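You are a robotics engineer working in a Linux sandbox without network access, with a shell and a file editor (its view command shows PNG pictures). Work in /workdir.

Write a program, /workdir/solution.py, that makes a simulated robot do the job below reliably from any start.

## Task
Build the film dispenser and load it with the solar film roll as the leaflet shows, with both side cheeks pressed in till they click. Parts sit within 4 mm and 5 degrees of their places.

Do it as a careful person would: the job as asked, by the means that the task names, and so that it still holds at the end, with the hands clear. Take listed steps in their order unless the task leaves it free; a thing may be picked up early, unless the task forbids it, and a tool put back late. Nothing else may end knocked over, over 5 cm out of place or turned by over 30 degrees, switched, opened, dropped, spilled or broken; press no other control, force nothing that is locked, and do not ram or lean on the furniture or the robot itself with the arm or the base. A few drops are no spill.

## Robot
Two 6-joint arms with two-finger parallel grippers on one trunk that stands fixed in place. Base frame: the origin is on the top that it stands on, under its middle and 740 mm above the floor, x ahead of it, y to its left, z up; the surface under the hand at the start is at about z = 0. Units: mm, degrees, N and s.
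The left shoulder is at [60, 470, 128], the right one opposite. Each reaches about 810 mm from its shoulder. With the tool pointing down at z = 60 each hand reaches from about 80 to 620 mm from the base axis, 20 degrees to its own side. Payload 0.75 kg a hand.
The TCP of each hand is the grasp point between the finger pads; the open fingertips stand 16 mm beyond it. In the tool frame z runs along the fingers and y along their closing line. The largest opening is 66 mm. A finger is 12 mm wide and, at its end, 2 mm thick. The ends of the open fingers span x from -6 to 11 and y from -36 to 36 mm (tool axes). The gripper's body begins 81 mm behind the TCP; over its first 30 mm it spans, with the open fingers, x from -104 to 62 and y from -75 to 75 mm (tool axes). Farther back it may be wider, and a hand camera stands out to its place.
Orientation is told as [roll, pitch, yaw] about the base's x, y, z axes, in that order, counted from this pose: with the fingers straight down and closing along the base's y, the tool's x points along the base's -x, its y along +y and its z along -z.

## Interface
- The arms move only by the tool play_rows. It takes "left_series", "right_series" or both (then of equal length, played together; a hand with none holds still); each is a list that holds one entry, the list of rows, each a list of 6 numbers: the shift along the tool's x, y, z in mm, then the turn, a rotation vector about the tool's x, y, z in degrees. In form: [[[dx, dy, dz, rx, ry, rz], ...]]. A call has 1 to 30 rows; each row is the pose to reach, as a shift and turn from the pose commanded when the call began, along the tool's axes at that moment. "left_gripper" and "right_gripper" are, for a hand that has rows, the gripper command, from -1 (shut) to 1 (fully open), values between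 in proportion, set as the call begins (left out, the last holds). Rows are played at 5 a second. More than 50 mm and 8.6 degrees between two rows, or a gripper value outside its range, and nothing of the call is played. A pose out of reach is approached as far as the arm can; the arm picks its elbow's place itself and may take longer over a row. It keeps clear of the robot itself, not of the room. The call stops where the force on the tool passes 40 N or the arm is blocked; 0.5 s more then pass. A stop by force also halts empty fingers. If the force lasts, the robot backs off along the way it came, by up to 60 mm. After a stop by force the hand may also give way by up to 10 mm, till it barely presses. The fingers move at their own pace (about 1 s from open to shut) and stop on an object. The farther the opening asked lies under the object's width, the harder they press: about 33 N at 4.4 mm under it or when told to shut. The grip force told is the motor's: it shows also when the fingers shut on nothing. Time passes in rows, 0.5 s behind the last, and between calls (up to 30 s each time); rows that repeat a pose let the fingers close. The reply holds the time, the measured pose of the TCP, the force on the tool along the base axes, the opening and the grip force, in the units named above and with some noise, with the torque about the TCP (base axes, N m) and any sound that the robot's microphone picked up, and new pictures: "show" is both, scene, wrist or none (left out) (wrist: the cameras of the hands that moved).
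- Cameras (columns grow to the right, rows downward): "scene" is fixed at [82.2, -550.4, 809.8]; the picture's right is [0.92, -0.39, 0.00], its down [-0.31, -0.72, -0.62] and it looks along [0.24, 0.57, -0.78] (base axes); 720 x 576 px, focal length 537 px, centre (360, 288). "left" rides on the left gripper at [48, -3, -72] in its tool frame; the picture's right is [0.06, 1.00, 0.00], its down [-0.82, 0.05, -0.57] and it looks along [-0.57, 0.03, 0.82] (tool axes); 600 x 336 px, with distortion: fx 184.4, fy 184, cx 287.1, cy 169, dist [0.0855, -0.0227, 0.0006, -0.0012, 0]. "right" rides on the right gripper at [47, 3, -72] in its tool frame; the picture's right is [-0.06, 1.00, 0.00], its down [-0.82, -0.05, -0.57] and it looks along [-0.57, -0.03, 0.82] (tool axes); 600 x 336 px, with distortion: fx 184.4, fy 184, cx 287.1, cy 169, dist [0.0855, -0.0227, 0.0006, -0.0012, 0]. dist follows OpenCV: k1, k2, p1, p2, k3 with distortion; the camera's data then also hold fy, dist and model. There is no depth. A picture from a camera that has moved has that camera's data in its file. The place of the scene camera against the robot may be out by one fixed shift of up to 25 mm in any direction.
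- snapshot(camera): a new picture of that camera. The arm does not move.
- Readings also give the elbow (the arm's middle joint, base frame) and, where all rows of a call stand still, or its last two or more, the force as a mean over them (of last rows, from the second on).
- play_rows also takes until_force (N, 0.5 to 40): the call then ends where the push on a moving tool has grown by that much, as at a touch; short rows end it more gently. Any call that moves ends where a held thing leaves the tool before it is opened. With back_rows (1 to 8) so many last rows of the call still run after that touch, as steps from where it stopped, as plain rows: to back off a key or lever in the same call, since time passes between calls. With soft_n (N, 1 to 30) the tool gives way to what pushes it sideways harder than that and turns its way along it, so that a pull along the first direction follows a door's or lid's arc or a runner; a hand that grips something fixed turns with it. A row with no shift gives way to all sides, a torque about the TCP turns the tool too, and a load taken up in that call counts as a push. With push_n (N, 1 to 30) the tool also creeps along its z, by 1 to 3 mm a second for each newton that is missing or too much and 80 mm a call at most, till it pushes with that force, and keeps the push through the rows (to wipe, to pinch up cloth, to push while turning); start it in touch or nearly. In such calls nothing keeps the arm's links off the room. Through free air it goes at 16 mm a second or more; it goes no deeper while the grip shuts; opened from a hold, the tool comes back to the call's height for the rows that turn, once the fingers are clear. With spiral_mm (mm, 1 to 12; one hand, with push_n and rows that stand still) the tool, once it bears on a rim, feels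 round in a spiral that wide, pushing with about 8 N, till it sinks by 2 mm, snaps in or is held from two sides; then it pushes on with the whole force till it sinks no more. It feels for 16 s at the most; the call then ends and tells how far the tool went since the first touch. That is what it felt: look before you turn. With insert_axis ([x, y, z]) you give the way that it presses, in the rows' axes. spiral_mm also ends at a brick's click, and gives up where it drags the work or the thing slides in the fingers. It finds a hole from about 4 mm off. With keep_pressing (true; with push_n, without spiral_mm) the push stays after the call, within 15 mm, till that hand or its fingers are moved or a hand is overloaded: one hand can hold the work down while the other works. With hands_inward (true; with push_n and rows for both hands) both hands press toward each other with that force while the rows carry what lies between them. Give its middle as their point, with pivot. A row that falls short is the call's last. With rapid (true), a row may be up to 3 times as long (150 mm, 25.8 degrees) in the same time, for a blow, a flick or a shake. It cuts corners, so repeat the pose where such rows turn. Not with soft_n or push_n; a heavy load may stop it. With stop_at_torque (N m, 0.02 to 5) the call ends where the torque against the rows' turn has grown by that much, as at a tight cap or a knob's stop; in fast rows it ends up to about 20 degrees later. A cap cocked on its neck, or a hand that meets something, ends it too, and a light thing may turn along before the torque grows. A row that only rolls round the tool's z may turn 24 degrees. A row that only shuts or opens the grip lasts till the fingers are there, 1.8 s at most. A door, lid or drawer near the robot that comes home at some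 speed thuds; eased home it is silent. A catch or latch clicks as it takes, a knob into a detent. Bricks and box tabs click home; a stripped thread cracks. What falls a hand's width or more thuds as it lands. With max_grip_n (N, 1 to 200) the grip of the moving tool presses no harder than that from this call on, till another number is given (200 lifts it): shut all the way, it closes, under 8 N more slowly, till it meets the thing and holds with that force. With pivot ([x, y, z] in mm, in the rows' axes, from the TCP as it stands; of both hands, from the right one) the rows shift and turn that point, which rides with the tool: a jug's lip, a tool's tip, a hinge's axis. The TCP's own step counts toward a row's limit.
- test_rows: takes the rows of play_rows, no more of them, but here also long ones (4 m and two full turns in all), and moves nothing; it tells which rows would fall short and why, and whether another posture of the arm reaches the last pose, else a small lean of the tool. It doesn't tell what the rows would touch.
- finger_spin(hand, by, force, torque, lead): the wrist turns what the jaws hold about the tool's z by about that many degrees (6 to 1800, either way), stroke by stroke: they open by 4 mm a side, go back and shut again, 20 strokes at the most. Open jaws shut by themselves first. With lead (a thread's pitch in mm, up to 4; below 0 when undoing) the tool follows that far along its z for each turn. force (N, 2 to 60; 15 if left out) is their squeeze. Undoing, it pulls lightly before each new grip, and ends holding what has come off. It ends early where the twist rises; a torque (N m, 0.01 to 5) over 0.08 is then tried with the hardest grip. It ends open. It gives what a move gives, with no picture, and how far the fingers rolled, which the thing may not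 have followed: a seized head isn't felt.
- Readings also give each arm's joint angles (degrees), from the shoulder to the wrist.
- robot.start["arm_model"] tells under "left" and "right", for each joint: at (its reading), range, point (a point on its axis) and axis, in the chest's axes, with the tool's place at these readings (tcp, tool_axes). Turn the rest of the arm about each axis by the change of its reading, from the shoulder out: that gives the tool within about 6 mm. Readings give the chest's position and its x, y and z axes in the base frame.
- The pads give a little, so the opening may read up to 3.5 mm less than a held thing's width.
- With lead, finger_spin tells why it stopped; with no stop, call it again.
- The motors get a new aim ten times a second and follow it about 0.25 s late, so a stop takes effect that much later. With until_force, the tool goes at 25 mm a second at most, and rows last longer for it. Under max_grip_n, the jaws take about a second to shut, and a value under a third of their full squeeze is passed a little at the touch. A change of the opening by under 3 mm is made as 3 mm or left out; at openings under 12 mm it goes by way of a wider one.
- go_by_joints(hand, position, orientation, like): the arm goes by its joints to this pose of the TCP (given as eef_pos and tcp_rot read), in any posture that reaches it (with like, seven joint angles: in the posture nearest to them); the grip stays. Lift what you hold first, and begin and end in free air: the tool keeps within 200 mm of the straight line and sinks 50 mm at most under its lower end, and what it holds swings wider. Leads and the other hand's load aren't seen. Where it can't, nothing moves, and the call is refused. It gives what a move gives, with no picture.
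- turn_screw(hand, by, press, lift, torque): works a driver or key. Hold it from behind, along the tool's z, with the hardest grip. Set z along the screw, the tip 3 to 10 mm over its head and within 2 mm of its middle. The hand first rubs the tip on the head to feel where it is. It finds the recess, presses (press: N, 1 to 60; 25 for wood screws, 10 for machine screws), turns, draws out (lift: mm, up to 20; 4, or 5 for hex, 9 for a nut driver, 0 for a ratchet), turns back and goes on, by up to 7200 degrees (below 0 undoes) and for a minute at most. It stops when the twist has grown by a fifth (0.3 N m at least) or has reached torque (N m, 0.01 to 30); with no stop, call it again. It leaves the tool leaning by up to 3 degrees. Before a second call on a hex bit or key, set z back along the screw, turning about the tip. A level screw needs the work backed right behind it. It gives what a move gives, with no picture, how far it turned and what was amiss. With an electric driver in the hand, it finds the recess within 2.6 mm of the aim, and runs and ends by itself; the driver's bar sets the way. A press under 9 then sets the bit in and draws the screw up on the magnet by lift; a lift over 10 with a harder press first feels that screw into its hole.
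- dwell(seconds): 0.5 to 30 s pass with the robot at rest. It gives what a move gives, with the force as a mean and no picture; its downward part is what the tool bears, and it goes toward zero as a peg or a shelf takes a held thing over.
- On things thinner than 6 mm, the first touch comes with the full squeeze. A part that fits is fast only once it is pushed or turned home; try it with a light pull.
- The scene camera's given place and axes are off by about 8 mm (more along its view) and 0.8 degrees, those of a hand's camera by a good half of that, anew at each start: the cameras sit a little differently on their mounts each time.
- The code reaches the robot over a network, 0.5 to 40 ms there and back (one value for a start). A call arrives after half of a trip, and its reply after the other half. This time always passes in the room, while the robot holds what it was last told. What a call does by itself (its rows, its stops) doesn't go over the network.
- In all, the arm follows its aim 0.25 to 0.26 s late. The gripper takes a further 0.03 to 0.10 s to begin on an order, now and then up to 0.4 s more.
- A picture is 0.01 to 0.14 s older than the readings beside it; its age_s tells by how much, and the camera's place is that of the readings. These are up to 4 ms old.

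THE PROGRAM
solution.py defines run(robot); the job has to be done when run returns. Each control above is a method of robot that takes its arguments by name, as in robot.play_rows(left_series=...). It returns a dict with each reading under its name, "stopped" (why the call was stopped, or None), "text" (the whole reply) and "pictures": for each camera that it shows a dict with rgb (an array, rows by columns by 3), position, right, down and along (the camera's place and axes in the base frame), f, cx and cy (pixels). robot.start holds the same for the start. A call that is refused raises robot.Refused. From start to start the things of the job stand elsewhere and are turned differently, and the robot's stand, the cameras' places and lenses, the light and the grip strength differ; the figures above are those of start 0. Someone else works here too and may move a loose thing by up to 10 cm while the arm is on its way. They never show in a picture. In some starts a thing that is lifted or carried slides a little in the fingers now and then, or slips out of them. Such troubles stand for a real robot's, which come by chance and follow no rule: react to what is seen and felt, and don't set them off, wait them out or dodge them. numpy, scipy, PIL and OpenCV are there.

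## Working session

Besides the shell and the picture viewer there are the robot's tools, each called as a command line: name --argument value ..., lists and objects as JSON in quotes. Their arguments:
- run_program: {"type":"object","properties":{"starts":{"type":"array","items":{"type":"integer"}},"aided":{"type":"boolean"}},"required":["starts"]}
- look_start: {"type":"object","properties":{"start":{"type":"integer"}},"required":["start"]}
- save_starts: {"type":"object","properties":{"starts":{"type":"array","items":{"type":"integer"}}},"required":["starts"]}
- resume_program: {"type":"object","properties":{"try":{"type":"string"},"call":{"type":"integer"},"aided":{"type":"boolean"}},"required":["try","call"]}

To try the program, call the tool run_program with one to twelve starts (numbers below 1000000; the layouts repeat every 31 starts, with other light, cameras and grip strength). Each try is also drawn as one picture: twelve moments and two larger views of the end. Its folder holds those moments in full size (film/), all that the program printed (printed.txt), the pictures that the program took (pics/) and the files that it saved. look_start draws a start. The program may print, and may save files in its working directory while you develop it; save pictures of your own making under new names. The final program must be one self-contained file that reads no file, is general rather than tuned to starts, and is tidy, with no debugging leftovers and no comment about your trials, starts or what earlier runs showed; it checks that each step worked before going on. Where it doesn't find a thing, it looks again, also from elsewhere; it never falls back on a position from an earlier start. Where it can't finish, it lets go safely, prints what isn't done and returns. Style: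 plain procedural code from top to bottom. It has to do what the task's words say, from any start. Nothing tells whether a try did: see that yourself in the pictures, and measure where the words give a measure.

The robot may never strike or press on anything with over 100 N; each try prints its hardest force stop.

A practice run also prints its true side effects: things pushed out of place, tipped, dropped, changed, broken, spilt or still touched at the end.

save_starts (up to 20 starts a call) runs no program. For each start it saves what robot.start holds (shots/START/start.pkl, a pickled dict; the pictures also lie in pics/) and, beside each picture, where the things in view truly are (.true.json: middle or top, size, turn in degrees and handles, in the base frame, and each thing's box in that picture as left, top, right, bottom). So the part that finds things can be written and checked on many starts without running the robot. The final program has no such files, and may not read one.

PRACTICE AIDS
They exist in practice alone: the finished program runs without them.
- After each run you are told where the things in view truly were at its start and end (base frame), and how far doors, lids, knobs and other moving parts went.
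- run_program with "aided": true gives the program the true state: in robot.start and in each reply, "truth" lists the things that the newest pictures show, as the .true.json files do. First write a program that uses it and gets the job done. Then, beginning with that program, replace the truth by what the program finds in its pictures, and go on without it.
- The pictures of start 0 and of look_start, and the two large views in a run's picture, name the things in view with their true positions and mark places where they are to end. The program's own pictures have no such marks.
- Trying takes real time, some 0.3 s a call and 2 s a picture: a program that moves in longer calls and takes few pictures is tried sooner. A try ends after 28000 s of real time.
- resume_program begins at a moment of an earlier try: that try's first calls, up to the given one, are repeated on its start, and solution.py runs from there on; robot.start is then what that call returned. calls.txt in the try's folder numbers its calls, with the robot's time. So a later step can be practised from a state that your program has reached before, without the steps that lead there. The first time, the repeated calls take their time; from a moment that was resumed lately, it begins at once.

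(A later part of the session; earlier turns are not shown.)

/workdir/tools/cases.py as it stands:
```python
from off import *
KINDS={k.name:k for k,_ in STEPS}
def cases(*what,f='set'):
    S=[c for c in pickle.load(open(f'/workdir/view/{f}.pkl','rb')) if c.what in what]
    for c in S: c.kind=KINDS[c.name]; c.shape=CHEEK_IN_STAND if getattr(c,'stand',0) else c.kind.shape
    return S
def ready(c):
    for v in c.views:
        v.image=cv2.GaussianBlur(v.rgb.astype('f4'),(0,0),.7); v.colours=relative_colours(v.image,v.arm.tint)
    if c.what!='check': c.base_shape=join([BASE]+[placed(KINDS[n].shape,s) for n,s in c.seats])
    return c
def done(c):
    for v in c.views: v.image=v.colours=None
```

```bash
cd /workdir && cat src/5_motion.py src/6_survey.py
```

```text
# ---------------------------------------------------------------- moving

TUCKED = np.array([0, -12, 88, 0, 100, 0])  # hand high up and near its own shoulder
LOW_FLOOR, HIGH_FLOOR = 55, 130  # what is not modelled lies below these: racks and stands, or any part
TRAVEL_ROOM = 25


def read(world, reply):
    for arm in world.arms:
        roll, pitch, yaw = reply[arm.name + '_tcp_rot']
        pose = shift(*reply[arm.name + '_eef_pos']) @ turn(Z, yaw) @ turn(Y, pitch) @ turn(X, roll) @ turn(Y, 180)
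        arm.reading = joints_for(arm, pose)
        arm.q = arm.reading + arm.errors[:6]
        arm.width = reply[arm.name + '_gripper_width']
        if arm.load:
            arm.load.pose = tool_pose(arm) @ arm.grip


def at_rest(arm):
    """The command under which the joints stay where they are."""
    return arm.reading + friction_band(arm, arm.q)[0]


def play(world, arm, aims, **options):
    """Commands a series of joint angles. Rows count from the last command, which arm.aim keeps."""
    series = []
    for start, end in zip([arm.aim, *aims], aims):
        change = unstep(inv(tool_pose(arm, start)) @ tool_pose(arm, end))
        series += list(np.linspace(start, end, 2 + int(max(norm(change[:3]) / 45, norm(change[3:]) / 7.5)))[1:])
    for batch in np.array_split(series, 1 + len(series) // 23):
        rows = unstep(inv(tool_pose(arm, arm.aim)) @ tool_pose(arm, batch))
        try:
            reply = world.robot.play_rows(**{arm.name + '_series': [rows.tolist()]}, **options)
        except world.robot.Refused as refusal:
            raise Trouble(f'a move was refused: {refusal}')
        read(world, reply)
        arm.aim = batch[-1]
        world.heard += ''.join(line for line in reply['text'].splitlines() if line.startswith('heard'))
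        if reply['stopped']:
            arm.aim = at_rest(arm)
            raise Trouble(f'the {arm.name} hand was stopped: {reply["stopped"]}')
    return reply


def follow(world, arm, path, touching=False):
    """Takes the joints along a path, leading them by as much as gravity and friction hold them back."""
    lead, aims = arm.aim - arm.reading, []
    for before, q in zip([arm.q, *path], path):
        middle, half = friction_band(arm, q)
        lead = np.clip(lead + 8 * (q - before), middle - half, middle + half)
        aims.append(q - arm.errors[:6] + lead)
    reply = play(world, arm, aims + [aims[-1]] * 2 + [aims[-1] - lead + middle])
    if not touching:
        arm.aim = at_rest(arm)
    return reply


def straight_path(arm, start, end, pace):
    """Joint angles along a straight line of the tool, pace mm apart."""
    change = unstep(inv(start) @ end)
    count = 1 + int(max(norm(change[:3]) / pace, norm(change[3:]) / 4))
    return joints_for(arm, start @ step(np.linspace(0 * change, change, count + 1)[1:]))


def slide(world, arm, pose, pace=15, touching=False):
    path = straight_path(arm, tool_pose(arm), pose, pace)
    if joint_room(path).min() < min(-6, joint_room(arm.q) - 1):
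        raise Trouble(f'the {arm.name} hand cannot reach there')
    return follow(world, arm, path, touching)


def settle(world, arm, pose, tolerance=0.6, pace=15):
    """Moves straight to a pose in free air and corrects what the soft joints leave."""
    for _ in range(4):
        slide(world, arm, pose, pace)
        miss = unstep(inv(pose) @ tool_pose(arm))
        if max(norm(miss[:3]), norm(miss[3:]) * 1.5) < tolerance:
            return


def approach(world, arm, pose, tolerance=6):
    """Moves straight to a pose in short stretches, and gives up where something is in the way."""
    change = unstep(inv(tool_pose(arm)) @ pose)
    for goal in tool_pose(arm) @ step(np.linspace(0 * change, change, 2 + int(norm(change[:3]) / 22))[1:]):
        for _ in range(2):
            slide(world, arm, goal, 6, touching=True)
            if norm((goal - tool_pose(arm))[:3, 3]) < tolerance:
                break
        else:
            raise Trouble(f'something is in the way of the {arm.name} hand')


def set_fingers(world, arm, width):
    play(world, arm, [arm.aim] * 7, **{arm.name + '_gripper': min(width, OPEN) / (OPEN / 2) - 1})


def other_arm(world, arm):
    return world.arms[arm is world.arms[0]]


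def scenery(world, *skip):
    """The shapes of all things whose places are known."""
    return [placed(thing.shape, thing.pose) for thing in world.things
            if thing.pose is not None and not any(thing is left_out for left_out in skip)]


def clearance(world, arm, q, skip=None, width=None, floor=0, loaded=True):
    """The smallest gap that the arm and its load leave, for each posture."""
    _, _, elbow, _, _, tool = links(arm, q)
    balls = hand_balls(arm.width if width is None else width)
    if arm.load and loaded:
        balls = np.vstack([balls, carry_balls(arm.grip, arm.load.kind.balls)])
    balls = np.concatenate([carry_balls(elbow, FOREARM_BALLS), carry_balls(tool, balls)], -2)
    centres = balls[..., :3]
    robot = np.vstack([TRUNK_BALLS, MOUNT_BALLS, arm_balls(other_arm(world, arm))])
    squares = (centres ** 2).sum(-1)[..., None] + (robot[:, :3] ** 2).sum(1) - 2 * centres @ robot[:, :3].T
    gaps = np.minimum(centres[..., Z] - floor, (np.sqrt(squares) - robot[:, 3]).min(-1) - 10)
    for shape in scenery(world, skip, arm.load):
        gaps = np.minimum(gaps, distance_to(shape, centres))
    return (gaps - balls[..., 3]).min(-1)


def joint_path(arm, corners):
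    """Rows through a few postures, evenly paced, with a gentle start and end."""
    fine = np.vstack([np.linspace(a, b, 12) for a, b in zip(corners, corners[1:])])
    moves = unstep(inv(tool_pose(arm, fine[:-1])) @ tool_pose(arm, fine[1:]))
    rows = np.r_[0, np.cumsum(np.maximum(norm(moves[:, :3], axis=1) / 32, norm(moves[:, 3:], axis=1) / 6))]
    pace = np.ones(int(rows[-1]) + 3)
    pace[[0, -1]] = 0.3
    return np.array([np.interp(np.cumsum(pace) / pace.sum() * rows[-1], rows, angles) for angles in fine.T]).T


def route(world, arm, goal):
    """The shortest roomy way to a posture, drawing the hand up and in as far as that needs."""
    ways = []
    for first, second, roll in product((0, 0.15, 0.35, 0.65, 1), (0, 0.15, 0.35, 0.65, 1), range(4)):
        corners = np.array([arm.q, arm.q, goal, goal])
        corners[1:3, 1:5] += np.array([[first], [second]]) * (TUCKED - corners[1:3])[:, 1:5]
        corners[1:3, 5] = ((arm.q[5], goal[5]), (arm.q[5], arm.q[5]), (goal[5], goal[5]), (0, 0))[roll]
        ways.append(corners)
    ways.sort(key=lambda corners: norm(np.diff(corners, axis=0) * (3, 3, 2, 1, 1, 1), axis=1).sum())
    for room, growth in ((65, 0.3), (40, 0.15), (TRAVEL_ROOM, 0.05), (TRAVEL_ROOM, 0)):
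        floor = world.floor + TRAVEL_ROOM - room
        at_start, at_goal = clearance(world, arm, np.array([arm.q, goal]), floor=floor) - 3
        for corners in ways:
            path = joint_path(arm, corners)
            gone = np.cumsum(norm(np.diff(tool_pose(arm, [arm.q, *path])[:, :3, 3], axis=0), axis=1))
            needed = np.minimum(at_start + growth * gone, at_goal + growth * (gone[-1] - gone)).clip(None, room)
            if (joint_room(path).min() > min(0, joint_room(corners[[0, 3]]).min()) - 3
                    and (clearance(world, arm, path, floor=floor) > needed).all()):
                return path
    return None


def travel(world, arm, goal):
    if abs(goal - arm.q).max() < 1.5:
        return
    path = route(world, arm, goal)
    if path is None:
        raise Trouble(f'the {arm.name} hand has no clear way')
    follow(world, arm, path)


def park(world, arm):
    travel(world, arm, TUCKED)


def look(world, arm):
    """Takes a picture with a hand at rest."""
    return taken_view(world, arm, play(world, arm, [arm.aim], show='wrist')['pictures'][arm.name])


def taken_view(world, arm, picture):
    axes = np.linalg.svd(np.array([picture['right'], picture['down'], picture['along']], float).T)
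    told = shift(*picture['position'])
    told[:3, :3] = axes[0] @ axes[2]
    arm.lens = Record(focal=np.array([picture['f'], picture['fy']]), distortion=picture['dist'],
                      centre=np.array([picture['cx'], picture['cy']]))
    arm.mount = inv(tool_pose(arm, arm.reading)) @ told
    view = imagined_view(world, arm, arm.q)
    view.image = cv2.GaussianBlur(picture['rgb'].astype('f4'), (0, 0), 0.7)
    if arm.tint is not None:
        view.colours = relative_colours(view.image, arm.tint)
    return view


def imagined_view(world, arm, q):
    _, upper, _, _, _, _ = links(arm, q)
    balls = np.vstack([TRUNK_BALLS, carry_balls(upper, UPPER_ARM_BALLS), arm_balls(other_arm(world, arm))])
    view = Record(arm=arm, reading=q - arm.errors[:6], lens=arm.lens, mount=arm.mount, balls=balls,
                  fingers=fingers_shape(round(arm.width)))
    set_camera(view, arm.errors)
    return view


def doubt(view, target, others):
    """The variance, in square mm, that the view would leave of the places of the target's ends."""
    slopes = outline(view, target.shape, target.pose, others, 8).slopes
    slopes = np.c_[slopes, np.ones(len(slopes))] / np.hypot(1, 0.7 * norm(slopes[:, :3], axis=1))[:, None]
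    covariance = inv(slopes.T @ slopes + np.diag(np.r_[target.spread, 1] ** -2.0))
    return np.diag(covariance) @ (2, 1, 1, 1, 2, 2, 0)


def look_at(world, arm, targets, others, earlier=(), nearest=210):
    """Takes a picture from where it tells most about the targets, and unlike the earlier views."""
    azimuth, tilt, roll, distance, raised = world.random.uniform(
        (0, 0, 0, nearest, 0), (360, 65, 360, nearest + 170, 26), (9000, 5)).T
    middle = np.mean([target.pose[:3, 3] for target in targets[:2]], axis=0)
    cameras = (shift(*middle) @ turn(Z, azimuth) @ turn(Y, 180 - tilt) @ turn(Z, roll) @ shift(0, 0, -distance)
               @ turn(X, -raised))
    postures = joints_for(arm, cameras @ inv(step(arm.errors[6:]) @ arm.mount))
    postures = postures[joint_room(postures) > 4][:600]
    postures = postures[clearance(world, arm, postures, floor=world.floor) > TRAVEL_ROOM + 5][:45]
    shapes = [placed(target.shape, target.pose) for target in targets]
    costs = []
    for q in postures:
        view = imagined_view(world, arm, q)
        novelty = min([norm(view.reading - seen.reading) for seen in earlier if seen.arm is arm] + [120])
        left_open = sum(doubt(view, target, others + shapes[k + 1:]) for k, target in enumerate(targets))
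        lowness = max(np.degrees(np.arccos(unit(view.camera[:3, 3] - middle)[Z])) - 40, 0)
        costs.append(6 * np.log(left_open) + 0.1 * (lowness - novelty) + 0.01 * norm(q - arm.q))
    for q in postures[np.argsort(costs)[:8]]:
        path = route(world, arm, q)
        if path is not None:
            follow(world, arm, path)
            return look(world, arm)
    raise Trouble(f'the {arm.name} hand found no place to look from')
# ---------------------------------------------------------------- what is to be found

def rod_pattern(colour, radius, height):
    flank = (radius + 7, radius + 20)
    return Record(period=180, extent=(150, radius + 14), rest=shift(0, 0, height), layers=[
        (colour, height, [(1, (0, 116), (3 - radius, radius - 3)), (-0.4, (0, 116), flank),
                          (-0.4, (0, 116), (-flank[1], -flank[0])), (-0.2, (126, 156), (-radius, radius))])])


BASE_PATTERN = Record(period=360, extent=(80, 60), rest=np.eye(4), layers=[
    (YELLOW, PLATE_TOP, [(0.5, (0, 108), (-89, -77)), (-0.3, (0, 108), (-66, -40)), (-0.2, (116, 146), (-89, -77))]),
    (GREY, PLATE_TOP, [(0.5, (0, 112), (-68, 86)), (-0.3, (0, 150), (99, 114)), (-0.2, (158, 173), (-90, 90))])])
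LEAFLET_PATTERN = Record(period=360, extent=(150, 80), rest=np.eye(4), layers=[
    (WHITE, 0, [(0.4, (0, 205), (-92, -72)), (-0.4, (0, 205), (-122, -102))]),
    (WHITE, 90, [(0.6, (0, 205), (-60, -34)), (-0.6, (218, 260), (-60, -34))])])
STANDING_CHEEK_PATTERN = Record(period=180, extent=(90, 30), rest=turn(Z, 90) @ shift(0, 0, 9 + CHEEK_FOOT), layers=[
    (BLUE, 33, [(0.6, (0, 72), (-4, 4)), (-0.2, (0, 72), (14, 32)), (-0.2, (0, 72), (-32, -14)),
                (-0.2, (84, 110), (-6, 6))]),
    (BLUE, 85, [(0.4, (0, 12), (-4, 4)), (-0.4, (24, 70), (-6, 6))])])


def way_to_lie(shape, pattern, spread):
    return Record(shape=shape, pattern=pattern, spread=spread)


def rod_kind(name, shape, radius, levels, **handling):
    lies = [way_to_lie(shape, rod_pattern(shape.colour[0], radius, level), (12, 8, 8, ROUND, 3, 3)) for level in levels]
    return Record(name=name, shape=shape, lies=lies, width=2 * radius, round=True,
                  spread_at_rest=(5, 8, 2, ROUND, 0.7, 2), spread_in_hand=(5, 1.5, 3, ROUND, 3, 1), **handling)


def roller_kind(name, colour, gates):
    return rod_kind(name, roller_shape(colour), ROLLER_RADIUS, (15, 45, 72), balls=ROLLER_BALLS, pinch=9,
                    lean=50, slides=(0, -20, 20, -40, 40), gates=gates, play=(1.6, 1.5, 0.6, 0.8))


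# pinch: how far short of the part's origin the TCP stays; lean: how far the hand may lean over it;
# slides: how far off its middle it may be held; gates: the heights over its seat at which it is lined up;
# play: how exactly, in x, y, yaw and tilt
SIDE_CHEEK = Record(name='side cheek', shape=CHEEK, width=27, round=False, spread_at_rest=(8, 8, 2, 0.7, 0.7, 2),
                    lies=[way_to_lie(CHEEK_IN_STAND, STANDING_CHEEK_PATTERN, (8, 8, 3, 1, 2, 3))],
                    spread_in_hand=(3, 1.5, 3, 1.5, 3, 2), balls=CHEEK_BALLS, pinch=8, lean=60, slides=(0,),
                    gates=(45, 20), play=(1.2, 1.5, 0.8, 1))
CARRYING_ROLLER = roller_kind('carrying roller', WHITE, (108, 28))
GUIDE_ROLLER = roller_kind('guide roller', YELLOW, (104, 28))
BRAKE_ROLLER = roller_kind('brake roller', BLACK, (55, 29))
FILM = rod_kind('film roll', FILM_ROLL, FILM_RADIUS, (31, 75), balls=FILM_BALLS, pinch=2, lean=30, slides=(0,),
                gates=(105, 91), play=(1.6, 3, 1.5, 1))
DISPENSER = Record(name='base', lies=[way_to_lie(None, BASE_PATTERN, (8, 8, 2, 0.3, 0.3, 3))])
STAND_UP_LEAFLET = Record(name='leaflet', lies=[way_to_lie(LEAFLET, LEAFLET_PATTERN, (20, 20, 1, 0.3, 0.3, 5))])
BASE_SPREAD = (3, 3, 2, 0.3, 0.3, 0.8)

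PIN_HEIGHT = PLATE_TOP + NOTCH_FLOOR + PIN_RADIUS
FILM_HEIGHT = PIN_HEIGHT + np.sqrt((FILM_RADIUS + ROLLER_RADIUS) ** 2 - INNER_NOTCH ** 2)
SPARE_NOTCHES = shift(0, CHANNEL_Y + OUTER_NOTCH, PIN_HEIGHT)
STEPS = [(SIDE_CHEEK, [shift(side * CHANNEL_X, CHANNEL_Y, PLATE_TOP + CHEEK_FOOT) for side in (-1, 1)]),
         (CARRYING_ROLLER, [shift(0, CHANNEL_Y + side * INNER_NOTCH, PIN_HEIGHT) for side in (-1, 1)]),
         (GUIDE_ROLLER, [shift(0, CHANNEL_Y - OUTER_NOTCH, PIN_HEIGHT)]),
         (FILM, [shift(0, CHANNEL_Y, FILM_HEIGHT)]),
         (BRAKE_ROLLER, [shift(0, CHANNEL_Y, FILM_HEIGHT + FILM_RADIUS + ROLLER_RADIUS)])]


def new_thing(kind, shape):
    """A thing has no pose while its place is unknown, and after it has become part of the base's shape."""
    return Record(kind=kind, shape=shape, pose=None, last_seen=None, seat=None, clicked=False, failed_plans=[])


def new_world(robot):
    arms = [Record(name=name, errors=np.zeros(12), load=None, claims=[], tint=None, finger_margin=5)
            for name in SHOULDERS]
    base, leaflet = new_thing(DISPENSER, BASE), new_thing(STAND_UP_LEAFLET, LEAFLET)
    parts = [new_thing(kind, kind.shape) for kind, seats in STEPS for _ in seats]
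    world = Record(robot=robot, arms=arms, base=base, leaflet=leaflet, parts=parts, things=[base, leaflet, *parts],
                   random=np.random.default_rng(0), floor=HIGH_FLOOR, heard='')
    read(world, robot.start)
    for arm in arms:
        arm.aim = at_rest(arm)
    return world


# ---------------------------------------------------------------- survey and calibration

ERROR_SPREAD = np.array([1, 1, 1.5, 2.5, 2.5, 2.5, 4, 4, 4, 0.5, 0.5, 0.5])
SWEEP = [(-15, 290, -85), (5, 350, 0), (50, 350, 0), (35, 330, -85), (70, 300, 85)]  # azimuth, radius, roll


def sweep(world, arm):
    """Pictures of the arm's side of the table, from above all that stands on it; a little different each time."""
    side, views = np.sign(-SHOULDERS[arm.name][Y]), []
    for azimuth, radius, roll in SWEEP + (arm.tint is not None) * world.random.uniform(-1, 1, (5, 3)) * (8, 10, 30):
        pose = (shift(*SHOULDERS[arm.name][:2], 0) @ turn(Z, side * azimuth) @ shift(radius, 0, 310)
                @ turn(Y, 180) @ turn(Z, side * roll))
        travel(world, arm, joints_for(arm, pose))
        views.append(look(world, arm))
    if arm.tint is None:
        arm.tint = table_tint([view.image for view in views])
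        for view in views:
            view.colours = relative_colours(view.image, arm.tint)
    return views


def sight_base(view, pose, reaches):
    """Where the base lies as this view alone sees it, or None."""
    found, = fit([view], [guess(BASE, pose, (25, 25, 25, 5, 5, 6))], [], reaches, view)
    if found.share < 0.6 or found.count < 60:
        return None
    weights = inv(np.linalg.cholesky(found.covariance + np.diag((0.7 * VIEW_SPREAD) ** 2)))
    return Record(view=view, seen_as=inv(view.camera) @ found.pose, weights=weights, merit=merit(found))


def calibrate(world, sightings, views):
    """Finds the errors of both arms, and the base's place, that explain all sightings of the base."""
    def unpack(values):
        return dict(zip(SHOULDERS, values[:24].reshape(2, 12))), shift(*values[24:26], 0) @ turn(Z, values[26])

    def misses(values):
        errors, base = unpack(values)
        seen = [sighting.weights @ unstep(inv(base) @ set_camera(sighting.view, errors[sighting.view.arm.name])
                                          @ sighting.seen_as) for sighting in sightings]
        return np.concatenate([values[:24] / np.tile(ERROR_SPREAD, 2), *seen])

    base = world.base.pose
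    start = np.r_[world.arms[0].errors, world.arms[1].errors, base[:2, 3], np.degrees(np.arctan2(base[Y, X], base[X, X]))]
    solution = least_squares(misses, start, loss='cauchy', f_scale=3)
    errors, world.base.pose = unpack(solution.x)
    for arm in world.arms:
        arm.errors = errors[arm.name]
        arm.q = arm.reading + arm.errors[:6]
    for view in views:
        set_camera(view, view.arm.errors)
    return norm(solution.fun[24:].reshape(-1, 6), axis=1)


def first_sighting(world, arm, views):
    """Finds the base for an arm that is not calibrated yet, so each view is searched by itself."""
    for _ in range(3):
        own = sweep(world, arm)
        park(world, arm)
        views += own
        sightings = [sight_base(view, place, (16, 12, 8, 6, 4, 3))
                     for view in own for place in search([view], BASE_PATTERN, [], 2)]
        if any(sightings):
            return max(filter(None, sightings), key=lambda sighting: sighting.merit)
    raise Trouble('the base was not found')


def flat(pose):
    return shift(pose[X, 3], pose[Y, 3], 0) @ turn(Z, np.degrees(np.arctan2(pose[Y, X], pose[X, X])))


def locate(world, thing, views, hints=()):
    """Searches the views for a thing: at the hinted poses, and in each way that it may lie."""
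    others, finds = scenery(world, thing), []
    guesses = [guess(thing.shape, hint, thing.kind.lies[0].spread) for hint in hints]
    for lie in thing.kind.lies:
        guesses += [guess(lie.shape or thing.shape, place, lie.spread)
                    for place in search(views, lie.pattern, others, 2)]
        while guesses:
            found, = fit(views, [guesses.pop()], others)
            report('locate ' + thing.kind.name, found, True)
            if found.count > 110 and found.share > 0.6 and found.support > 0.35:
                finds.append(found)
        if any(found.share > 0.8 for found in finds):
            break
    if finds:
        found = max(finds, key=merit)
        thing.pose, thing.shape = flat(found.pose) if thing is world.base else found.pose, found.shape
    return bool(finds)


def lose(thing):
    thing.last_seen, thing.pose = thing.pose, None


def find_again(world, thing, seat):
    """Looks round the place where a thing was last seen, then over the whole table."""
    arms, views = [arm for arm in world.arms if not arm.load], []
    hints = [] if thing is world.base else [world.base.pose @ seat]
    world.floor = HIGH_FLOOR
    if thing.last_seen is not None:
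        arm = min(arms, key=lambda arm: norm(thing.last_seen[:3, 3] - SHOULDERS[arm.name]))
        area = guess(BASE, flat(thing.last_seen), BASE_SPREAD)
        hints.append(thing.last_seen)
        while len(views) < 6 and not (len(views) > 2 and locate(world, thing, views, hints)):
            views.append(look_at(world, arm, [area], scenery(world, thing), views, 260))
        park(world, arm)
    for arm in arms:
        if thing.pose is None:
            views += sweep(world, arm)
            park(world, arm)
            locate(world, thing, views, hints)
    if thing.pose is None:
        thing.last_seen = None
        raise Trouble(f'the {thing.kind.name} was not found')
    world.floor = LOW_FLOOR


def survey(world):
    views, sightings = [], []
    park(world, world.arms[1])
    for arm in world.arms:
        sightings.append(first_sighting(world, arm, views))
        world.base.pose = flat(sightings[0].view.camera @ sightings[0].seen_as)
        calibrate(world, sightings, views)
    sightings = list(filter(None, [sight_base(view, world.base.pose, (14, 10, 6, 4, 3)) for view in views]))
    calibrate(world, sightings, views)
    locate(world, world.leaflet, views)
    for arm in world.arms:
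        for _ in range(6):
            views.append(look_at(world, arm, [guess(BASE, world.base.pose, BASE_SPREAD)], scenery(world, world.base),
                                 [sighting.view for sighting in sightings], 230))
            sightings += filter(None, [sight_base(views[-1], world.base.pose, (12, 8, 6, 4, 3))])
            misses = calibrate(world, sightings, views)
        park(world, arm)
        arm.finger_margin = 1.5
    note('calibration', misses.round(1))
    for part in world.parts:
        locate(world, part, views)
    world.floor = LOW_FLOOR
```

```bash
cd /workdir && cat src/7_job.py src/9_run.py src/dev.py
```

```text
# ---------------------------------------------------------------- choosing how to hold a part

BACK_OFF = 70  # from a part, before it is taken and after it is let go


def stance(world, arm, part, pose, grip, rise, width, roll_cost):
    """The easiest way for an arm to hold a part at a pose, and to raise it or to leave it there."""
    rolls = np.arange(-48, 49, 6) if part.kind.round else [0]
    flips, rolls = np.array(list(product((0, 180), rolls))).T
    turns = turn(Z, flips) @ turn(X, rolls)
    tools = pose @ turns @ inv(grip)
    postures = joints_for(arm, np.array([tools, shift(0, 0, rise / 2) @ tools, shift(0, 0, rise) @ tools,
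                                         *[pose @ turns @ shift(0, 0, BACK_OFF * k) @ inv(grip) for k in (0.4, 1)]]))
    room = joint_room(postures).min(0)
    fits = np.flatnonzero((room > 0) & (abs(postures - postures[0]).max((0, 2)) < 60))
    if not len(fits):
        return None
    floor = min(0, pose[Z, 3] - part.kind.width / 2) - 2
    gaps = clearance(world, arm, postures[:, fits], part, width, floor, loaded=False).min(0)
    costs = roll_cost * abs(rolls[fits]) + 2 * np.maximum(9 - room[fits], 0) + 8 * np.maximum(4 - gaps, 0)
    costs[gaps < -2] = np.inf
    best = fits[costs.argmin()]
    return Record(turn=turns[best], postures=postures[:, best], cost=costs.min()) if costs.min() < np.inf else None


def approach_width(kind):
    return min(OPEN, kind.width + 12)


def release_width(kind):
    return min(OPEN, kind.width + 8)


def stance_at_seat(world, arm, part, seat, grip):
    return stance(world, arm, part, world.base.pose @ seat, grip, part.kind.gates[0], release_width(part.kind), 0.7)


def plan_carry(world, part, source, seat):
    """The arm and the grip that serve best both at the source and at the seat."""
    kind, best = part.kind, Record(cost=np.inf)
    grips = sorted((0.7 * abs(lean) + 0.8 * max(-lean, 0) + 0.5 * abs(along), lean, along)
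                   for lean, along in product(range(-20, kind.lean + 1, 5), kind.slides))
    for (cost, lean, along), arm in product(grips, world.arms):
        if cost > best.cost:
            break
        cost += sum(14 * (along == old.along) + 8 * (abs(lean - old.lean) < 8)
                    for old in part.failed_plans if old.arm is arm)
        grip = inv(shift(along, 0, 0) @ turn(Y, 180 - lean) @ shift(0, 0, -kind.pinch))
        take = stance(world, arm, part, source, grip, BACK_OFF, approach_width(kind), 2.0)
        leave = take and stance_at_seat(world, arm, part, seat, grip)
        if leave and cost + take.cost + leave.cost < best.cost:
            best = Record(arm=arm, part=part, seat=seat, lean=lean, along=along, grip=grip, take=take,
                          cost=cost + take.cost + leave.cost)
    return best


def choose_plan(world, kind, seat):
    """The best next carry for a seat. A roller may change hands by way of the spare notches."""
    parts = [part for part in world.parts if part.kind is kind and part.pose is not None]
    plans = [plan_carry(world, part, part.pose, seat) for part in parts]
    if kind.balls is ROLLER_BALLS and min(plan.cost for plan in plans) > 50:
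        for part in parts:
            plans.append(plan_carry(world, part, part.pose, SPARE_NOTCHES))
            plans[-1].cost += 30 + plan_carry(world, part, world.base.pose @ SPARE_NOTCHES, seat).cost
    plan = min(plans, key=lambda plan: plan.cost)
    if plan.cost == np.inf:
        for part in parts:
            lose(part)
        raise Trouble(f'no hand can bring the {kind.name} to its seat')
    return plan


# ---------------------------------------------------------------- taking a part

def holds(arm, kind):
    return abs(arm.width - kind.width + 2) < 4.5


def apart(part, pose, other):
    """How far the part would stick out of one pose if it lay at the other."""
    here, there = (apply(each, part.kind.balls[:, :3]) for each in (pose, other))
    return norm(here[:, None] - there, axis=2).min(1).max()


def check_place(world, arm, part):
    """Corrects the pose of a part that is about to be taken, as far as the hand's camera shows it."""
    views, others = [look(world, arm)], scenery(world, part)
    found, = fit(views, [guess(part.shape, part.pose, part.kind.spread_at_rest)], others, (24, 16, 10, 6, 3, 3), views[0])
    report('above', found)
    if (found.blank > 0.25 * found.count + 5 or apart(part, found.pose, part.pose) > 22
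            or part.kind.round and slid_by(views, found, others)):
        raise Trouble(f'the {part.kind.name} is not where it was')
    if found.count >= 25 and found.share > 0.45:
        part.pose = found.pose


def take(world, plan):
    arm, part, kind = plan.arm, plan.part, plan.part.kind

    def over_part(height):
        return part.pose @ plan.take.turn @ shift(0, 0, height) @ inv(plan.grip)

    part.failed_plans.append(plan)
    travel(world, arm, plan.take.postures[-1])
    try:
        settle(world, arm, over_part(BACK_OFF), 2)
        check_place(world, arm, part)
        set_fingers(world, arm, approach_width(kind))
        settle(world, arm, over_part(42), 1.2)
        check_place(world, arm, part)
        approach(world, arm, over_part(0), 8.5)
        check_place(world, arm, part)
        set_fingers(world, arm, 0)
        note('shut', arm.width, unstep(plan.grip @ inv(part.pose @ plan.take.turn) @ tool_pose(arm)))
        if not holds(arm, kind):
            raise Trouble(f'the fingers missed the {kind.name}')
    except Trouble:
        lose(part)
        raise
    part.failed_plans.pop()
    offset = unstep(inv(plan.grip) @ inv(tool_pose(arm)) @ part.pose @ plan.take.turn) * (1, 0, 1, 0, 1, 0)
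    arm.load, arm.grip, arm.source, part.shape = part, plan.grip @ step(offset), tool_pose(arm), kind.shape
    arm.goal, arm.setbacks = plan.seat, 0
    slide(world, arm, shift(0, 0, BACK_OFF) @ tool_pose(arm), 10)


def let_go(world, arm):
    part, arm.load = arm.load, None
    set_fingers(world, arm, release_width(part.kind))
    slide(world, arm, part.pose @ shift(0, 0, BACK_OFF) @ inv(arm.grip), 10)
    set_fingers(world, arm, OPEN)


def put_back(world, arm):
    """Lays the held part down where it was taken from."""
    part = arm.load
    travel(world, arm, joints_for(arm, shift(0, 0, BACK_OFF) @ arm.source))
    with suppress(Trouble):
        approach(world, arm, arm.source)
    let_go(world, arm)
    lose(part)


# ---------------------------------------------------------------- putting a part into its seat

def sight(world, arm, part, pose, spread):
    """Both hands look at a part and the base. Gives their poses as this arm would have to reach for them."""
    views = [look(world, each) for each in (arm, other_arm(world, arm))]
    found, base = firm_fit(world, views, [guess(part.shape, pose, spread),
                                          guess(world.base.shape, world.base.pose, BASE_SPREAD)],
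                           scenery(world, part, world.base))
    report('part', found)
    report('base', base)
    if not borne_out(base):
        lose(world.base)
        raise Trouble('the base is not where it was')
    world.base.pose = flat(base.pose)
    return found, base.pose


def line_up(world, arm, seat, way, height, spread, slack):
    """Brings the held part to a height over its seat. Gives the tool's pose for the seat itself."""
    part = arm.load
    for _ in range(4):
        found, base = sight(world, arm, part, part.pose, spread)
        if not borne_out(found):
            raise Trouble(f'the {part.kind.name} cannot be made out in the hand')
        arm.grip = inv(tool_pose(arm)) @ found.pose
        over = base @ seat @ shift(0, 0, height) @ way
        miss = unstep(inv(over) @ found.pose)
        note('miss', miss)
        faults = [*miss[:2], miss[5], norm(miss[3 + part.kind.round:5])]
        if norm(np.divide(faults, part.kind.play)) < slack and abs(miss[Z]) < 3 * slack:
            break
        settle(world, arm, over @ inv(arm.grip), 0.4, 8)
    return base @ seat @ way @ inv(arm.grip)


def enter_channel(world, arm, home):
    """The channel is hardly longer than the cheek. So one corner goes in first and finds the end wall."""
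    corner, wall = shift(0, -75, -CHEEK_FOOT), END_WALL_TOP - PLATE_TOP
    for along, over_wall, tilt in ((3, 4, 4), (3, -5, 4), (-2.5, -5, 4), (-2.5, -6, 0)):
        cheek = home @ arm.grip @ shift(0, along, wall + over_wall) @ corner @ turn(X, tilt) @ inv(corner)
        approach(world, arm, cheek @ inv(arm.grip))
        note('enter', unstep(inv(cheek) @ tool_pose(arm) @ arm.grip))


def press_home(world, arm, home):
    """Presses a cheek down, harder and harder, until it clicks."""
    q = joints_for(arm, home)
    middle, half = friction_band(arm, q)
    for force in (6, 12, 18, 24, 30, 35):
        if 'snap' not in world.heard:
            give = give_under(arm, q, (0, 0, -force))
            aim = q - arm.errors[:6] + middle + give + np.clip(give, -half, half)
            play(world, arm, [*np.linspace(arm.aim, aim, 4)[1:], aim, aim, aim])
            note('press', force, unstep(inv(home @ arm.grip) @ tool_pose(arm) @ arm.grip), world.heard)
    play(world, arm, list(np.linspace(arm.aim, at_rest(arm), 5)[1:]))
    if 'snap' not in world.heard:
        raise Trouble('the side cheek did not click')
    arm.load.clicked = True


def put_in(world, arm, seat):
    part, kind = arm.load, arm.load.kind
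    leave = stance_at_seat(world, arm, part, seat, arm.grip)
    if not leave:
        raise Trouble(f'the {arm.name} hand cannot bring the {kind.name} to its seat')
    travel(world, arm, leave.postures[2])
    arm.claims = list(leave.postures)
    targets = [guess(kind.shape, world.base.pose @ seat @ shift(0, 0, gate), kind.spread_in_hand) for gate in kind.gates]
    look_at(world, other_arm(world, arm), targets + [guess(world.base.shape, world.base.pose, BASE_SPREAD)],
            scenery(world, part, world.base))
    arm.claims = []
    home = line_up(world, arm, seat, leave.turn, kind.gates[0], kind.spread_in_hand, 1.8)
    approach(world, arm, shift(0, 0, kind.gates[1]) @ home)
    home = line_up(world, arm, seat, leave.turn, kind.gates[1], (2, *kind.spread_in_hand[1:]), 1)
    world.heard = ''
    if kind is SIDE_CHEEK:
        enter_channel(world, arm, home)
    approach(world, arm, shift(0, 0, -1) @ home)
    note('in', (tool_pose(arm) - home)[:3, 3], world.heard)
    if kind is SIDE_CHEEK:
        press_home(world, arm, home)
    let_go(world, arm)
    lose(part)
    found, base = sight(world, arm, part, world.base.pose @ seat, (1.5, 4, 4, ROUND if kind.round else 2, 2, 2))
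    note('seated', unstep(inv(base @ seat) @ found.pose))
    part.pose = world.base.pose @ inv(base) @ found.pose
    if not borne_out(found) or not sits_in(world, part, seat):
        lose(part)
        raise Trouble(f'the {kind.name} was not seen to sit in its seat')


def sits_in(world, part, seat):
    return apart(part, part.pose, world.base.pose @ seat) < 7 and (part.kind.round or part.clicked)


# ---------------------------------------------------------------- the job

ATTEMPTS = 12


def withdraw(world):
    """Takes both hands clear of the work, with whatever they still hold."""
    for arm in sorted(world.arms, key=lambda arm: -tool_pose(arm)[Z, 3]):
        arm.claims = []
        if arm.load and not holds(arm, arm.load.kind):
            lose(arm.load)
            arm.load = None
        if not arm.load and arm.width < OPEN - 3:
            set_fingers(world, arm, arm.width + 8)
        tool = tool_pose(arm)
        if tool[Z, 3] < 170 and (arm.load or arm.width < OPEN - 3 or clearance(world, arm, arm.q) < 15):
            clear = shift(0, 0, 175 - tool[Z, 3]) @ tool if arm.load else tool @ shift(0, 0, -BACK_OFF)
            path = straight_path(arm, tool, clear, 10)
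            path = path[np.minimum.accumulate(joint_room(path)) > min(-2, joint_room(arm.q))]
            if len(path):
                follow(world, arm, path)
        if not arm.load and arm.width < OPEN - 3:
            set_fingers(world, arm, OPEN)
        park(world, arm)


def install(world, kind, seat):
    """Brings a part of the kind into the seat, beginning anew after each mishap."""
    parts = [part for part in world.parts if part.kind is kind and part.seat is None]
    for _ in range(ATTEMPTS):
        try:
            withdraw(world)
            for thing in (world.base, *parts):
                if thing.pose is None:
                    find_again(world, thing, seat)
            for part in parts:
                if sits_in(world, part, seat):
                    part.pose, part.seat = None, seat
                    world.base.shape = join([world.base.shape, placed(kind.shape, seat)])
                    return
            arm = next((arm for arm in world.arms if arm.load), None)
            if arm:
                arm.setbacks += 1
            if arm and arm.setbacks > 2 and kind.round:
                put_back(world, arm)
                continue
            if not arm:
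                plan = choose_plan(world, kind, seat)
                note_plan(plan)
                arm = plan.arm
                take(world, plan)
            put_in(world, arm, arm.goal)
        except Trouble as trouble:
            print(f'While fitting the {kind.name}: {trouble}.')
    raise Trouble(f'the {kind.name} could not be fitted')


def run(robot):
    world = new_world(robot)
    try:
        survey(world)
        for kind, seats in STEPS:
            supply = [part.pose[:3, 3] for part in world.parts if part.kind is kind and part.pose is not None]
            shoulder = SHOULDERS['right' if supply and supply[0][Y] < 0 else 'left']
            for seat in sorted(seats, key=lambda seat: -norm((world.base.pose @ seat)[:3, 3] - shoulder)):
                install(world, kind, seat)
        print('The dispenser is built and loaded.')
    except Trouble as trouble:
        left_over = ', '.join(part.kind.name for part in world.parts if part.seat is None)
        print(f'Giving up, because {trouble}. Not fitted: {left_over}.')
        for arm in world.arms:
            with suppress(Trouble):
                withdraw(world)
                if arm.load:
                    put_back(world, arm)
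        with suppress(Trouble):
            withdraw(world)


# ================= DEV HARNESS (not part of the final program)
import pickle, time, traceback
np.set_printoptions(precision=2, suppress=True, linewidth=170)
LOG = []
class Spy:
    def __init__(self, robot): self.r = robot; self.start = robot.start; self.Refused = robot.Refused; LOG.append(('start', {}, robot.start, time.process_time()))
    def __getattr__(self, name):
        f = getattr(self.r, name)
        def call(**kw):
            reply = f(**kw); LOG.append((name, kw, reply, time.process_time())); return reply
        return call
_run = run
def fmt(x): return ' '.join(f'{v:.1f}' for v in np.ravel(x)) if isinstance(x, np.ndarray) else str(x)
TEXT = []
_print = print
def print(*a): TEXT.append(f'{len(LOG) - 1} ' + ' '.join(map(str, a))); _print(TEXT[-1][:600])
def note(*a): TEXT.append(f'  {len(LOG) - 1} ' + ' '.join(map(fmt, a)))
def report(tag, f, absolute=False):
    if f is None: return note(tag, None)
    note(tag, unstep(f.pose) if absolute else f.change, f'n{f.count} b{f.blank} sh{f.share:.2f} sup{f.support:.2f} sd', f.spread[:3])
def note_plan(p):
    note('PLAN', p.part.kind.name, p.arm.name, round(p.cost), 'lean/slide/roll', p.lean, p.along, int(round(np.degrees(np.arcsin(p.take.turn[2, 1])))), 'SPARE' * (p.seat is SPARE_NOTCHES))
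WORLD = []; NOTES = {}
_new_world = new_world
def new_world(robot):
    WORLD.append(_new_world(robot)); return WORLD[0]
_taken_view = taken_view
def taken_view(world, arm, picture):
    import sys
    f = sys._getframe(1); names = []
    while f and len(names) < 6: names.append(f.f_code.co_name); f = f.f_back
    NOTES[len(LOG) - 1] = dict(where=names, poses=[t.pose for t in world.things], seats=[p.seat for p in world.parts], stand=[p.shape is CHEEK_IN_STAND for p in world.parts],
        loads=[(next(i for i, p in enumerate(world.parts) if p is a.load), a.grip) if a.load else None for a in world.arms])
    return _taken_view(world, arm, picture)
def run(robot):
    t = time.process_time()
    try: _run(Spy(robot))
    except Exception: note(traceback.format_exc()); print('FAILED', traceback.format_exc()[-250:])
    finally:
        print('calls', len(LOG), 'pictures', sum(len(x[2].get('pictures', {})) for x in LOG), 'cpu', round(time.process_time() - t), 'time', LOG[-1][2].get('time'))
        open('notes.txt', 'w').write('\n'.join(TEXT) + '\n')
        pickle.dump((LOG, NOTES, [(a.errors, a.tint) for a in WORLD[0].arms]), open('log.pkl', 'wb'))
```

```bash
cd /workdir/tools && ls && cat t12.py t10.py && cat off.py st.py
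```

```text
an1.py
an2.py
an3.py
body.py
calib.py
cams.py
cases.py
cheekfit.py
col.py
crop.py
cv.py
det.py
e1.py
e2.py
e3.py
e4.py
ed.py
en.py
ends.py
ev.py
exlib.py
exlib2.py
film.py
fing.py
fingfit.py
grid.py
ih.py
kin.py
misc.py
mkset.py
mkset2.py
mont.py
moves.py
mv.py
off.py
paths.py
plan.py
py
rect.py
refit.py
sg.py
sh.py
show.py
sights.py
st.py
t1.py
t10.py
t11.py
t12.py
t2.py
t3.py
t4.py
t5.py
t6.py
t7.py
t8.py
t9.py
tab.py
tab2.py
tr.py
v.py
vis.py
x1.py
# t12.py : variants of the rim's edges; plain close/wide fits of all cheek sights
from cases import *
from multiprocessing import Pool
import sol
_outline=sol.outline; MODE=[0]
def outline2(view,shape,pose,scenery,gap=4):
    e=_outline(view,shape,pose,scenery,gap); m=MODE[0]; rim=e.colour==RIM
    if not rim.any() or m=='as is': return e
    off=abs(abs(e.points[:,0])-CHANNEL_X); longs=abs(e.points[:,1]-CHANNEL_Y)<75
    keep=~rim|{'none':False,'inner':(off<8)&(abs(e.points[:,1]-CHANNEL_Y)<77),'ends':~longs,'inner+ends':(off<8)|~longs,'thin':np.arange(len(rim))%4==0,'silh':e.beside<0}[m]
    return Record(**{k:v[keep] for k,v in vars(e).items()})
sol.outline=outline2
MODES=['as is','none','inner','ends','inner+ends','thin']
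def job(i):
    c=ready(S[i]); out=[]
    for MODE[0] in MODES:
        sp=c.kind.spread_in_hand if c.what=='held' else (1.5,4,4,2,2,2)
        f,g=fit(c.views,[guess(c.shape,c.pose,sp),guess(c.base_shape,c.base,BASE_SPREAD)],c.scen,(6,4,3,3) if '_22' in c.tag else WIDE,c.views[0])
        tb=c.true_base@turn(Z,unstep(inv(c.true_base)@g.pose)[5]); e=(inv(g.pose)@f.pose@shift(0,0,-12))[:3,3]-(inv(tb)@c.true)[:3,3]
        sx=np.sign((inv(g.pose)@f.pose)[0,3]); out.append(np.r_[g.share,g.support,e[0]*sx,e[1:],g.spread[0]])
    done(c); return c.tag,np.array(out)
S=cases('held',f='set2')[::int(sys.argv[1])]
with Pool(2) as P: R=P.map(job,range(len(S)),2)
A=np.array([r[1] for r in R])
for k,m in enumerate(MODES): print(f'{m:11}','x mean',A[:,k,2].mean().round(2),'|x|',np.percentile(abs(A[:,k,2]),[50,90,97,100]),'|y|',np.percentile(abs(A[:,k,3]),[50,90,100]),'z',np.percentile(A[:,k,4],[3,50,97]),'share',np.percentile(A[:,k,0],[1,50]),'sup',np.percentile(A[:,k,1],[1,50]),'sd',np.percentile(A[:,k,5],[50,100]))
for i in np.argsort(-abs(A[:,:,2]).max(1))[:16]: print(R[i][0],A[i,:,2].round(1))
# t10.py step [kick..] : cheek sights, error of the cheek's middle relative to the base
from cases import *
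from multiprocessing import Pool
KICKS={'0':((0,0,0,0,0,0),(0,0,0)),'b+':((0,0,0,0,0,0),(3,1,0)),'b-':((0,0,0,0,0,0),(-3,-1,0)),'s':((2,0,-7,0,0,0),(0,0,0)),'p+':((0,0,-2,0,7,0),(1,0,0)),'p-':((-2,0,-3,0,-7,0),(0,0,0)),'P':((0,0,-5,0,15,0),(0,0,0)),'r':((0,0,0,4,0,0),(0,0,0))}
def job(i):
    c=ready(S[i]); out=[]; w=Record(random=np.random.default_rng(i)); t=time.process_time()
    for k in K:
        d,e=KICKS[k]; sp=c.kind.spread_in_hand if c.what=='held' else (1.5,4,4,2,2,2)
        f,g=firm_fit(w,c.views,[guess(c.shape,c.pose@step(d),sp),guess(c.base_shape,c.base@shift(*e),BASE_SPREAD)],c.scen)
        tb=c.true_base@turn(Z,unstep(inv(c.true_base)@g.pose)[5]); e=(inv(g.pose)@f.pose@shift(0,0,-12))[:3,3]-(inv(tb)@c.true)[:3,3]
        out.append(np.r_[borne_out(f) and borne_out(g),f.share,g.share,e,(inv(g.pose)@f.pose@shift(0,0,-72))[0,3]])
    done(c); return c.tag,c.what,np.array(out),time.process_time()-t
K=sys.argv[2:] or ['0']; S=cases('held','seated',f='set2')[::int(sys.argv[1])]
with Pool(2) as P: R=P.map(job,range(len(S)),2)
A=np.array([r[2] for r in R]); b=A[...,0]>0; ok=(abs(A[...,3])<1.9)&(abs(A[...,4])<3)&(abs(A[...,5])<3.5)&(abs(A[...,6]-A[:,:1,6])<1.5)
print(len(R),K,'ok',(ok&b).mean(0),'silent wrong',(~ok&b).mean(0),'x err',np.percentile(abs(A[:,0,3]),[50,90,99]),'shares',np.percentile(A[:,0,1:3],[1,10,50],axis=0).T.ravel(),'cpu',round(np.mean([r[3] for r in R])/len(K),2))
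for i,k in np.argwhere(~(ok&b))[:28]: print(R[i][0],R[i][1],K[k],A[i,k].round(2))
import sys,pickle,glob,time; sys.path[:0]=['/workdir','/workdir/tools']
import sol; from sol import *
sol.note=sol.report=sol.note_plan=lambda *a:None
from tab2 import truth
np.set_printoptions(precision=2,suppress=True,linewidth=190)
def load(run):
    if '_' not in run: run=sorted(glob.glob(f'/workdir/runs/*_start{run}'))[-1].split('/')[-1]
    D=pickle.load(open(f'/workdir/runs/{run}/log.pkl','rb'))
    L,N,E=D if isinstance(D,tuple) else (D,{},None)
    w=new_world(Record(start=L[0][2])); w.log=L; w.notes=N; w.truth=truth(int(run.split('start')[1])%31); V=[]
    if E is None:
        import re; t=open(f'/workdir/runs/{run}/printed.txt').read().split('\n'); E=[(np.array(x.strip('[] ').split(),float),None) for x in t[3:5]]
    for a,(e,t) in zip(w.arms,E): a.errors=e; a.tint=t; a.finger_margin=1.5
    for i,(name,kw,r,_) in enumerate(L[1:],1):
        read(w,r)
        for a in w.arms:
            if a.name in r.get('pictures',{}): v=taken_view(w,a,r['pictures'][a.name]); v.rgb=r['pictures'][a.name]['rgb']; v.call=i; v.note=N.get(i); v.truth=r.get('truth'); V.append(v)
    for a in w.arms:
        if a.tint is None and any(v.arm is a for v in V):
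            a.tint=table_tint([v.image for v in V if v.arm is a][:5])
            for v in V:
                if v.arm is a: v.colours=relative_colours(v.image,a.tint)
    return w,V
def restore(w,v):
    for t,p in zip(w.things,v.note['poses']): t.pose=p
    for p,s,k in zip(w.parts,v.note['seats'],v.note['stand']): p.seat=s; p.shape=CHEEK_IN_STAND if k else p.kind.shape
    w.base.shape=join([BASE]+[placed(p.kind.shape,p.seat) for p in w.parts if p.seat is not None])
def by_call(V,*calls): return [next(v for v in V if v.call==c) for c in calls]
def true_poses(w,name,things=None):
    out=[]
    for t in things or w.truth:
        if name in t['name']:
            c=list(t['centre'])
            if name in('base','leaflet'): c[2]=0
            if 'cheek' in name: c[2]+=CHEEK_FOOT-60
            out.append(shift(*c)@turn(Z,t['yaw']))
    return out
def draw(v,items,sc=1.5,scen=(),gamma=.8,label=''):
    im=cv2.resize((255*(v.rgb[...,::-1]/255.)**gamma).astype('uint8'),None,fx=sc,fy=sc,interpolation=cv2.INTER_CUBIC)
    for it in items:
        e=outline(v,it[0],it[1],it[2] if len(it)>2 else scen)
        if not len(e.pixels): continue
        r,q,_=match_edges(v,e,3)
        for u,n,a,b in zip(e.pixels,e.normals,r,q):
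            cv2.circle(im,tuple(np.round(((u+.5)*sc-.5)*16).astype(int)),int(9*sc),(0,255,0) if b>.25 and abs(a)<1.2 else (0,160,255) if b>.25 else (0,0,255),-1,cv2.LINE_AA,4)
    cv2.putText(im,f'{v.call} {v.arm.name[0]} {label}',(4,14),0,.5,(0,0,255)); return im
def mosaic(ims,cols,f='/workdir/view/c.png'):
    ims=list(ims)
    while len(ims)%cols: ims.append(np.zeros_like(ims[0]))
    cv2.imwrite(f,np.vstack([np.hstack(ims[i:i+cols]) for i in range(0,len(ims),cols)]))
def ortho(V,h=10):
    P=np.dstack([TABLE_GRID,np.full(TABLE_GRID.shape[:2],h)]); tot=0; wt=0
    for v in V:
        s=apply(inv(v.camera),P); px=project(v.lens,s); k=((s[...,2]>40)&in_picture(px,2)&(sample(v.depth,px/4)>s[...,2]))*1e5*(v.camera[2,3])/norm(s,axis=-1).clip(200)**3
        tot=tot+k[...,None]*sample(v.image,px); wt=wt+k
    return (tot/(wt[...,None]+.05)).clip(0,255).astype('uint8')[...,::-1].transpose(1,0,2)[::-1,::-1].copy()
from off import *
def state(run,call):
    w,V=load(run); v=[v for v in V if v.call<=call][-1]; restore(w,v); w.floor=LOW_FLOOR
    for a,l in zip(w.arms,v.note['loads']):
        if l: a.load,a.grip=w.parts[l[0]],l[1]
    read(w,w.log[call][2]); return w,V
def parts_gap(w,arm,q,floor):
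    _,_,elbow,_,_,tool=links(arm,q); balls=np.concatenate([carry_balls(elbow,FOREARM_BALLS),carry_balls(tool,hand_balls(arm.width))],-2); c=balls[...,:3]
    R=np.vstack([TRUNK_BALLS,arm_balls(other_arm(w,arm))]); n=len(TRUNK_BALLS)
    d=norm(c[...,None,:]-R[:,:3],axis=-1)-R[:,3]-10-balls[...,3:]
    return dict(floor=(c[...,2]-floor-balls[...,3]).min(-1),trunk=d[...,:n].min((-1,-2)),other=d[...,n:].min((-1,-2)),scen=np.min([(distance_to(s,c)-balls[...,3]).min(-1) for s in scenery(w,arm.load)],0))
if __name__=='__main__':
    w,V=state('016_start3',331)
    for a in w.arms:
        print(a.name,a.q.round(),tool_pose(a)[:3,3].round(),parts_gap(w,a,a.q,55), route(w,a,TUCKED) is not None)
    a=w.arms[1]; p=joint_path(a,np.array([a.q,np.r_[a.q[0],TUCKED[1:5],a.q[5]],TUCKED]))
    for k,v in parts_gap(w,a,p,55).items(): print(k,v.round())
```

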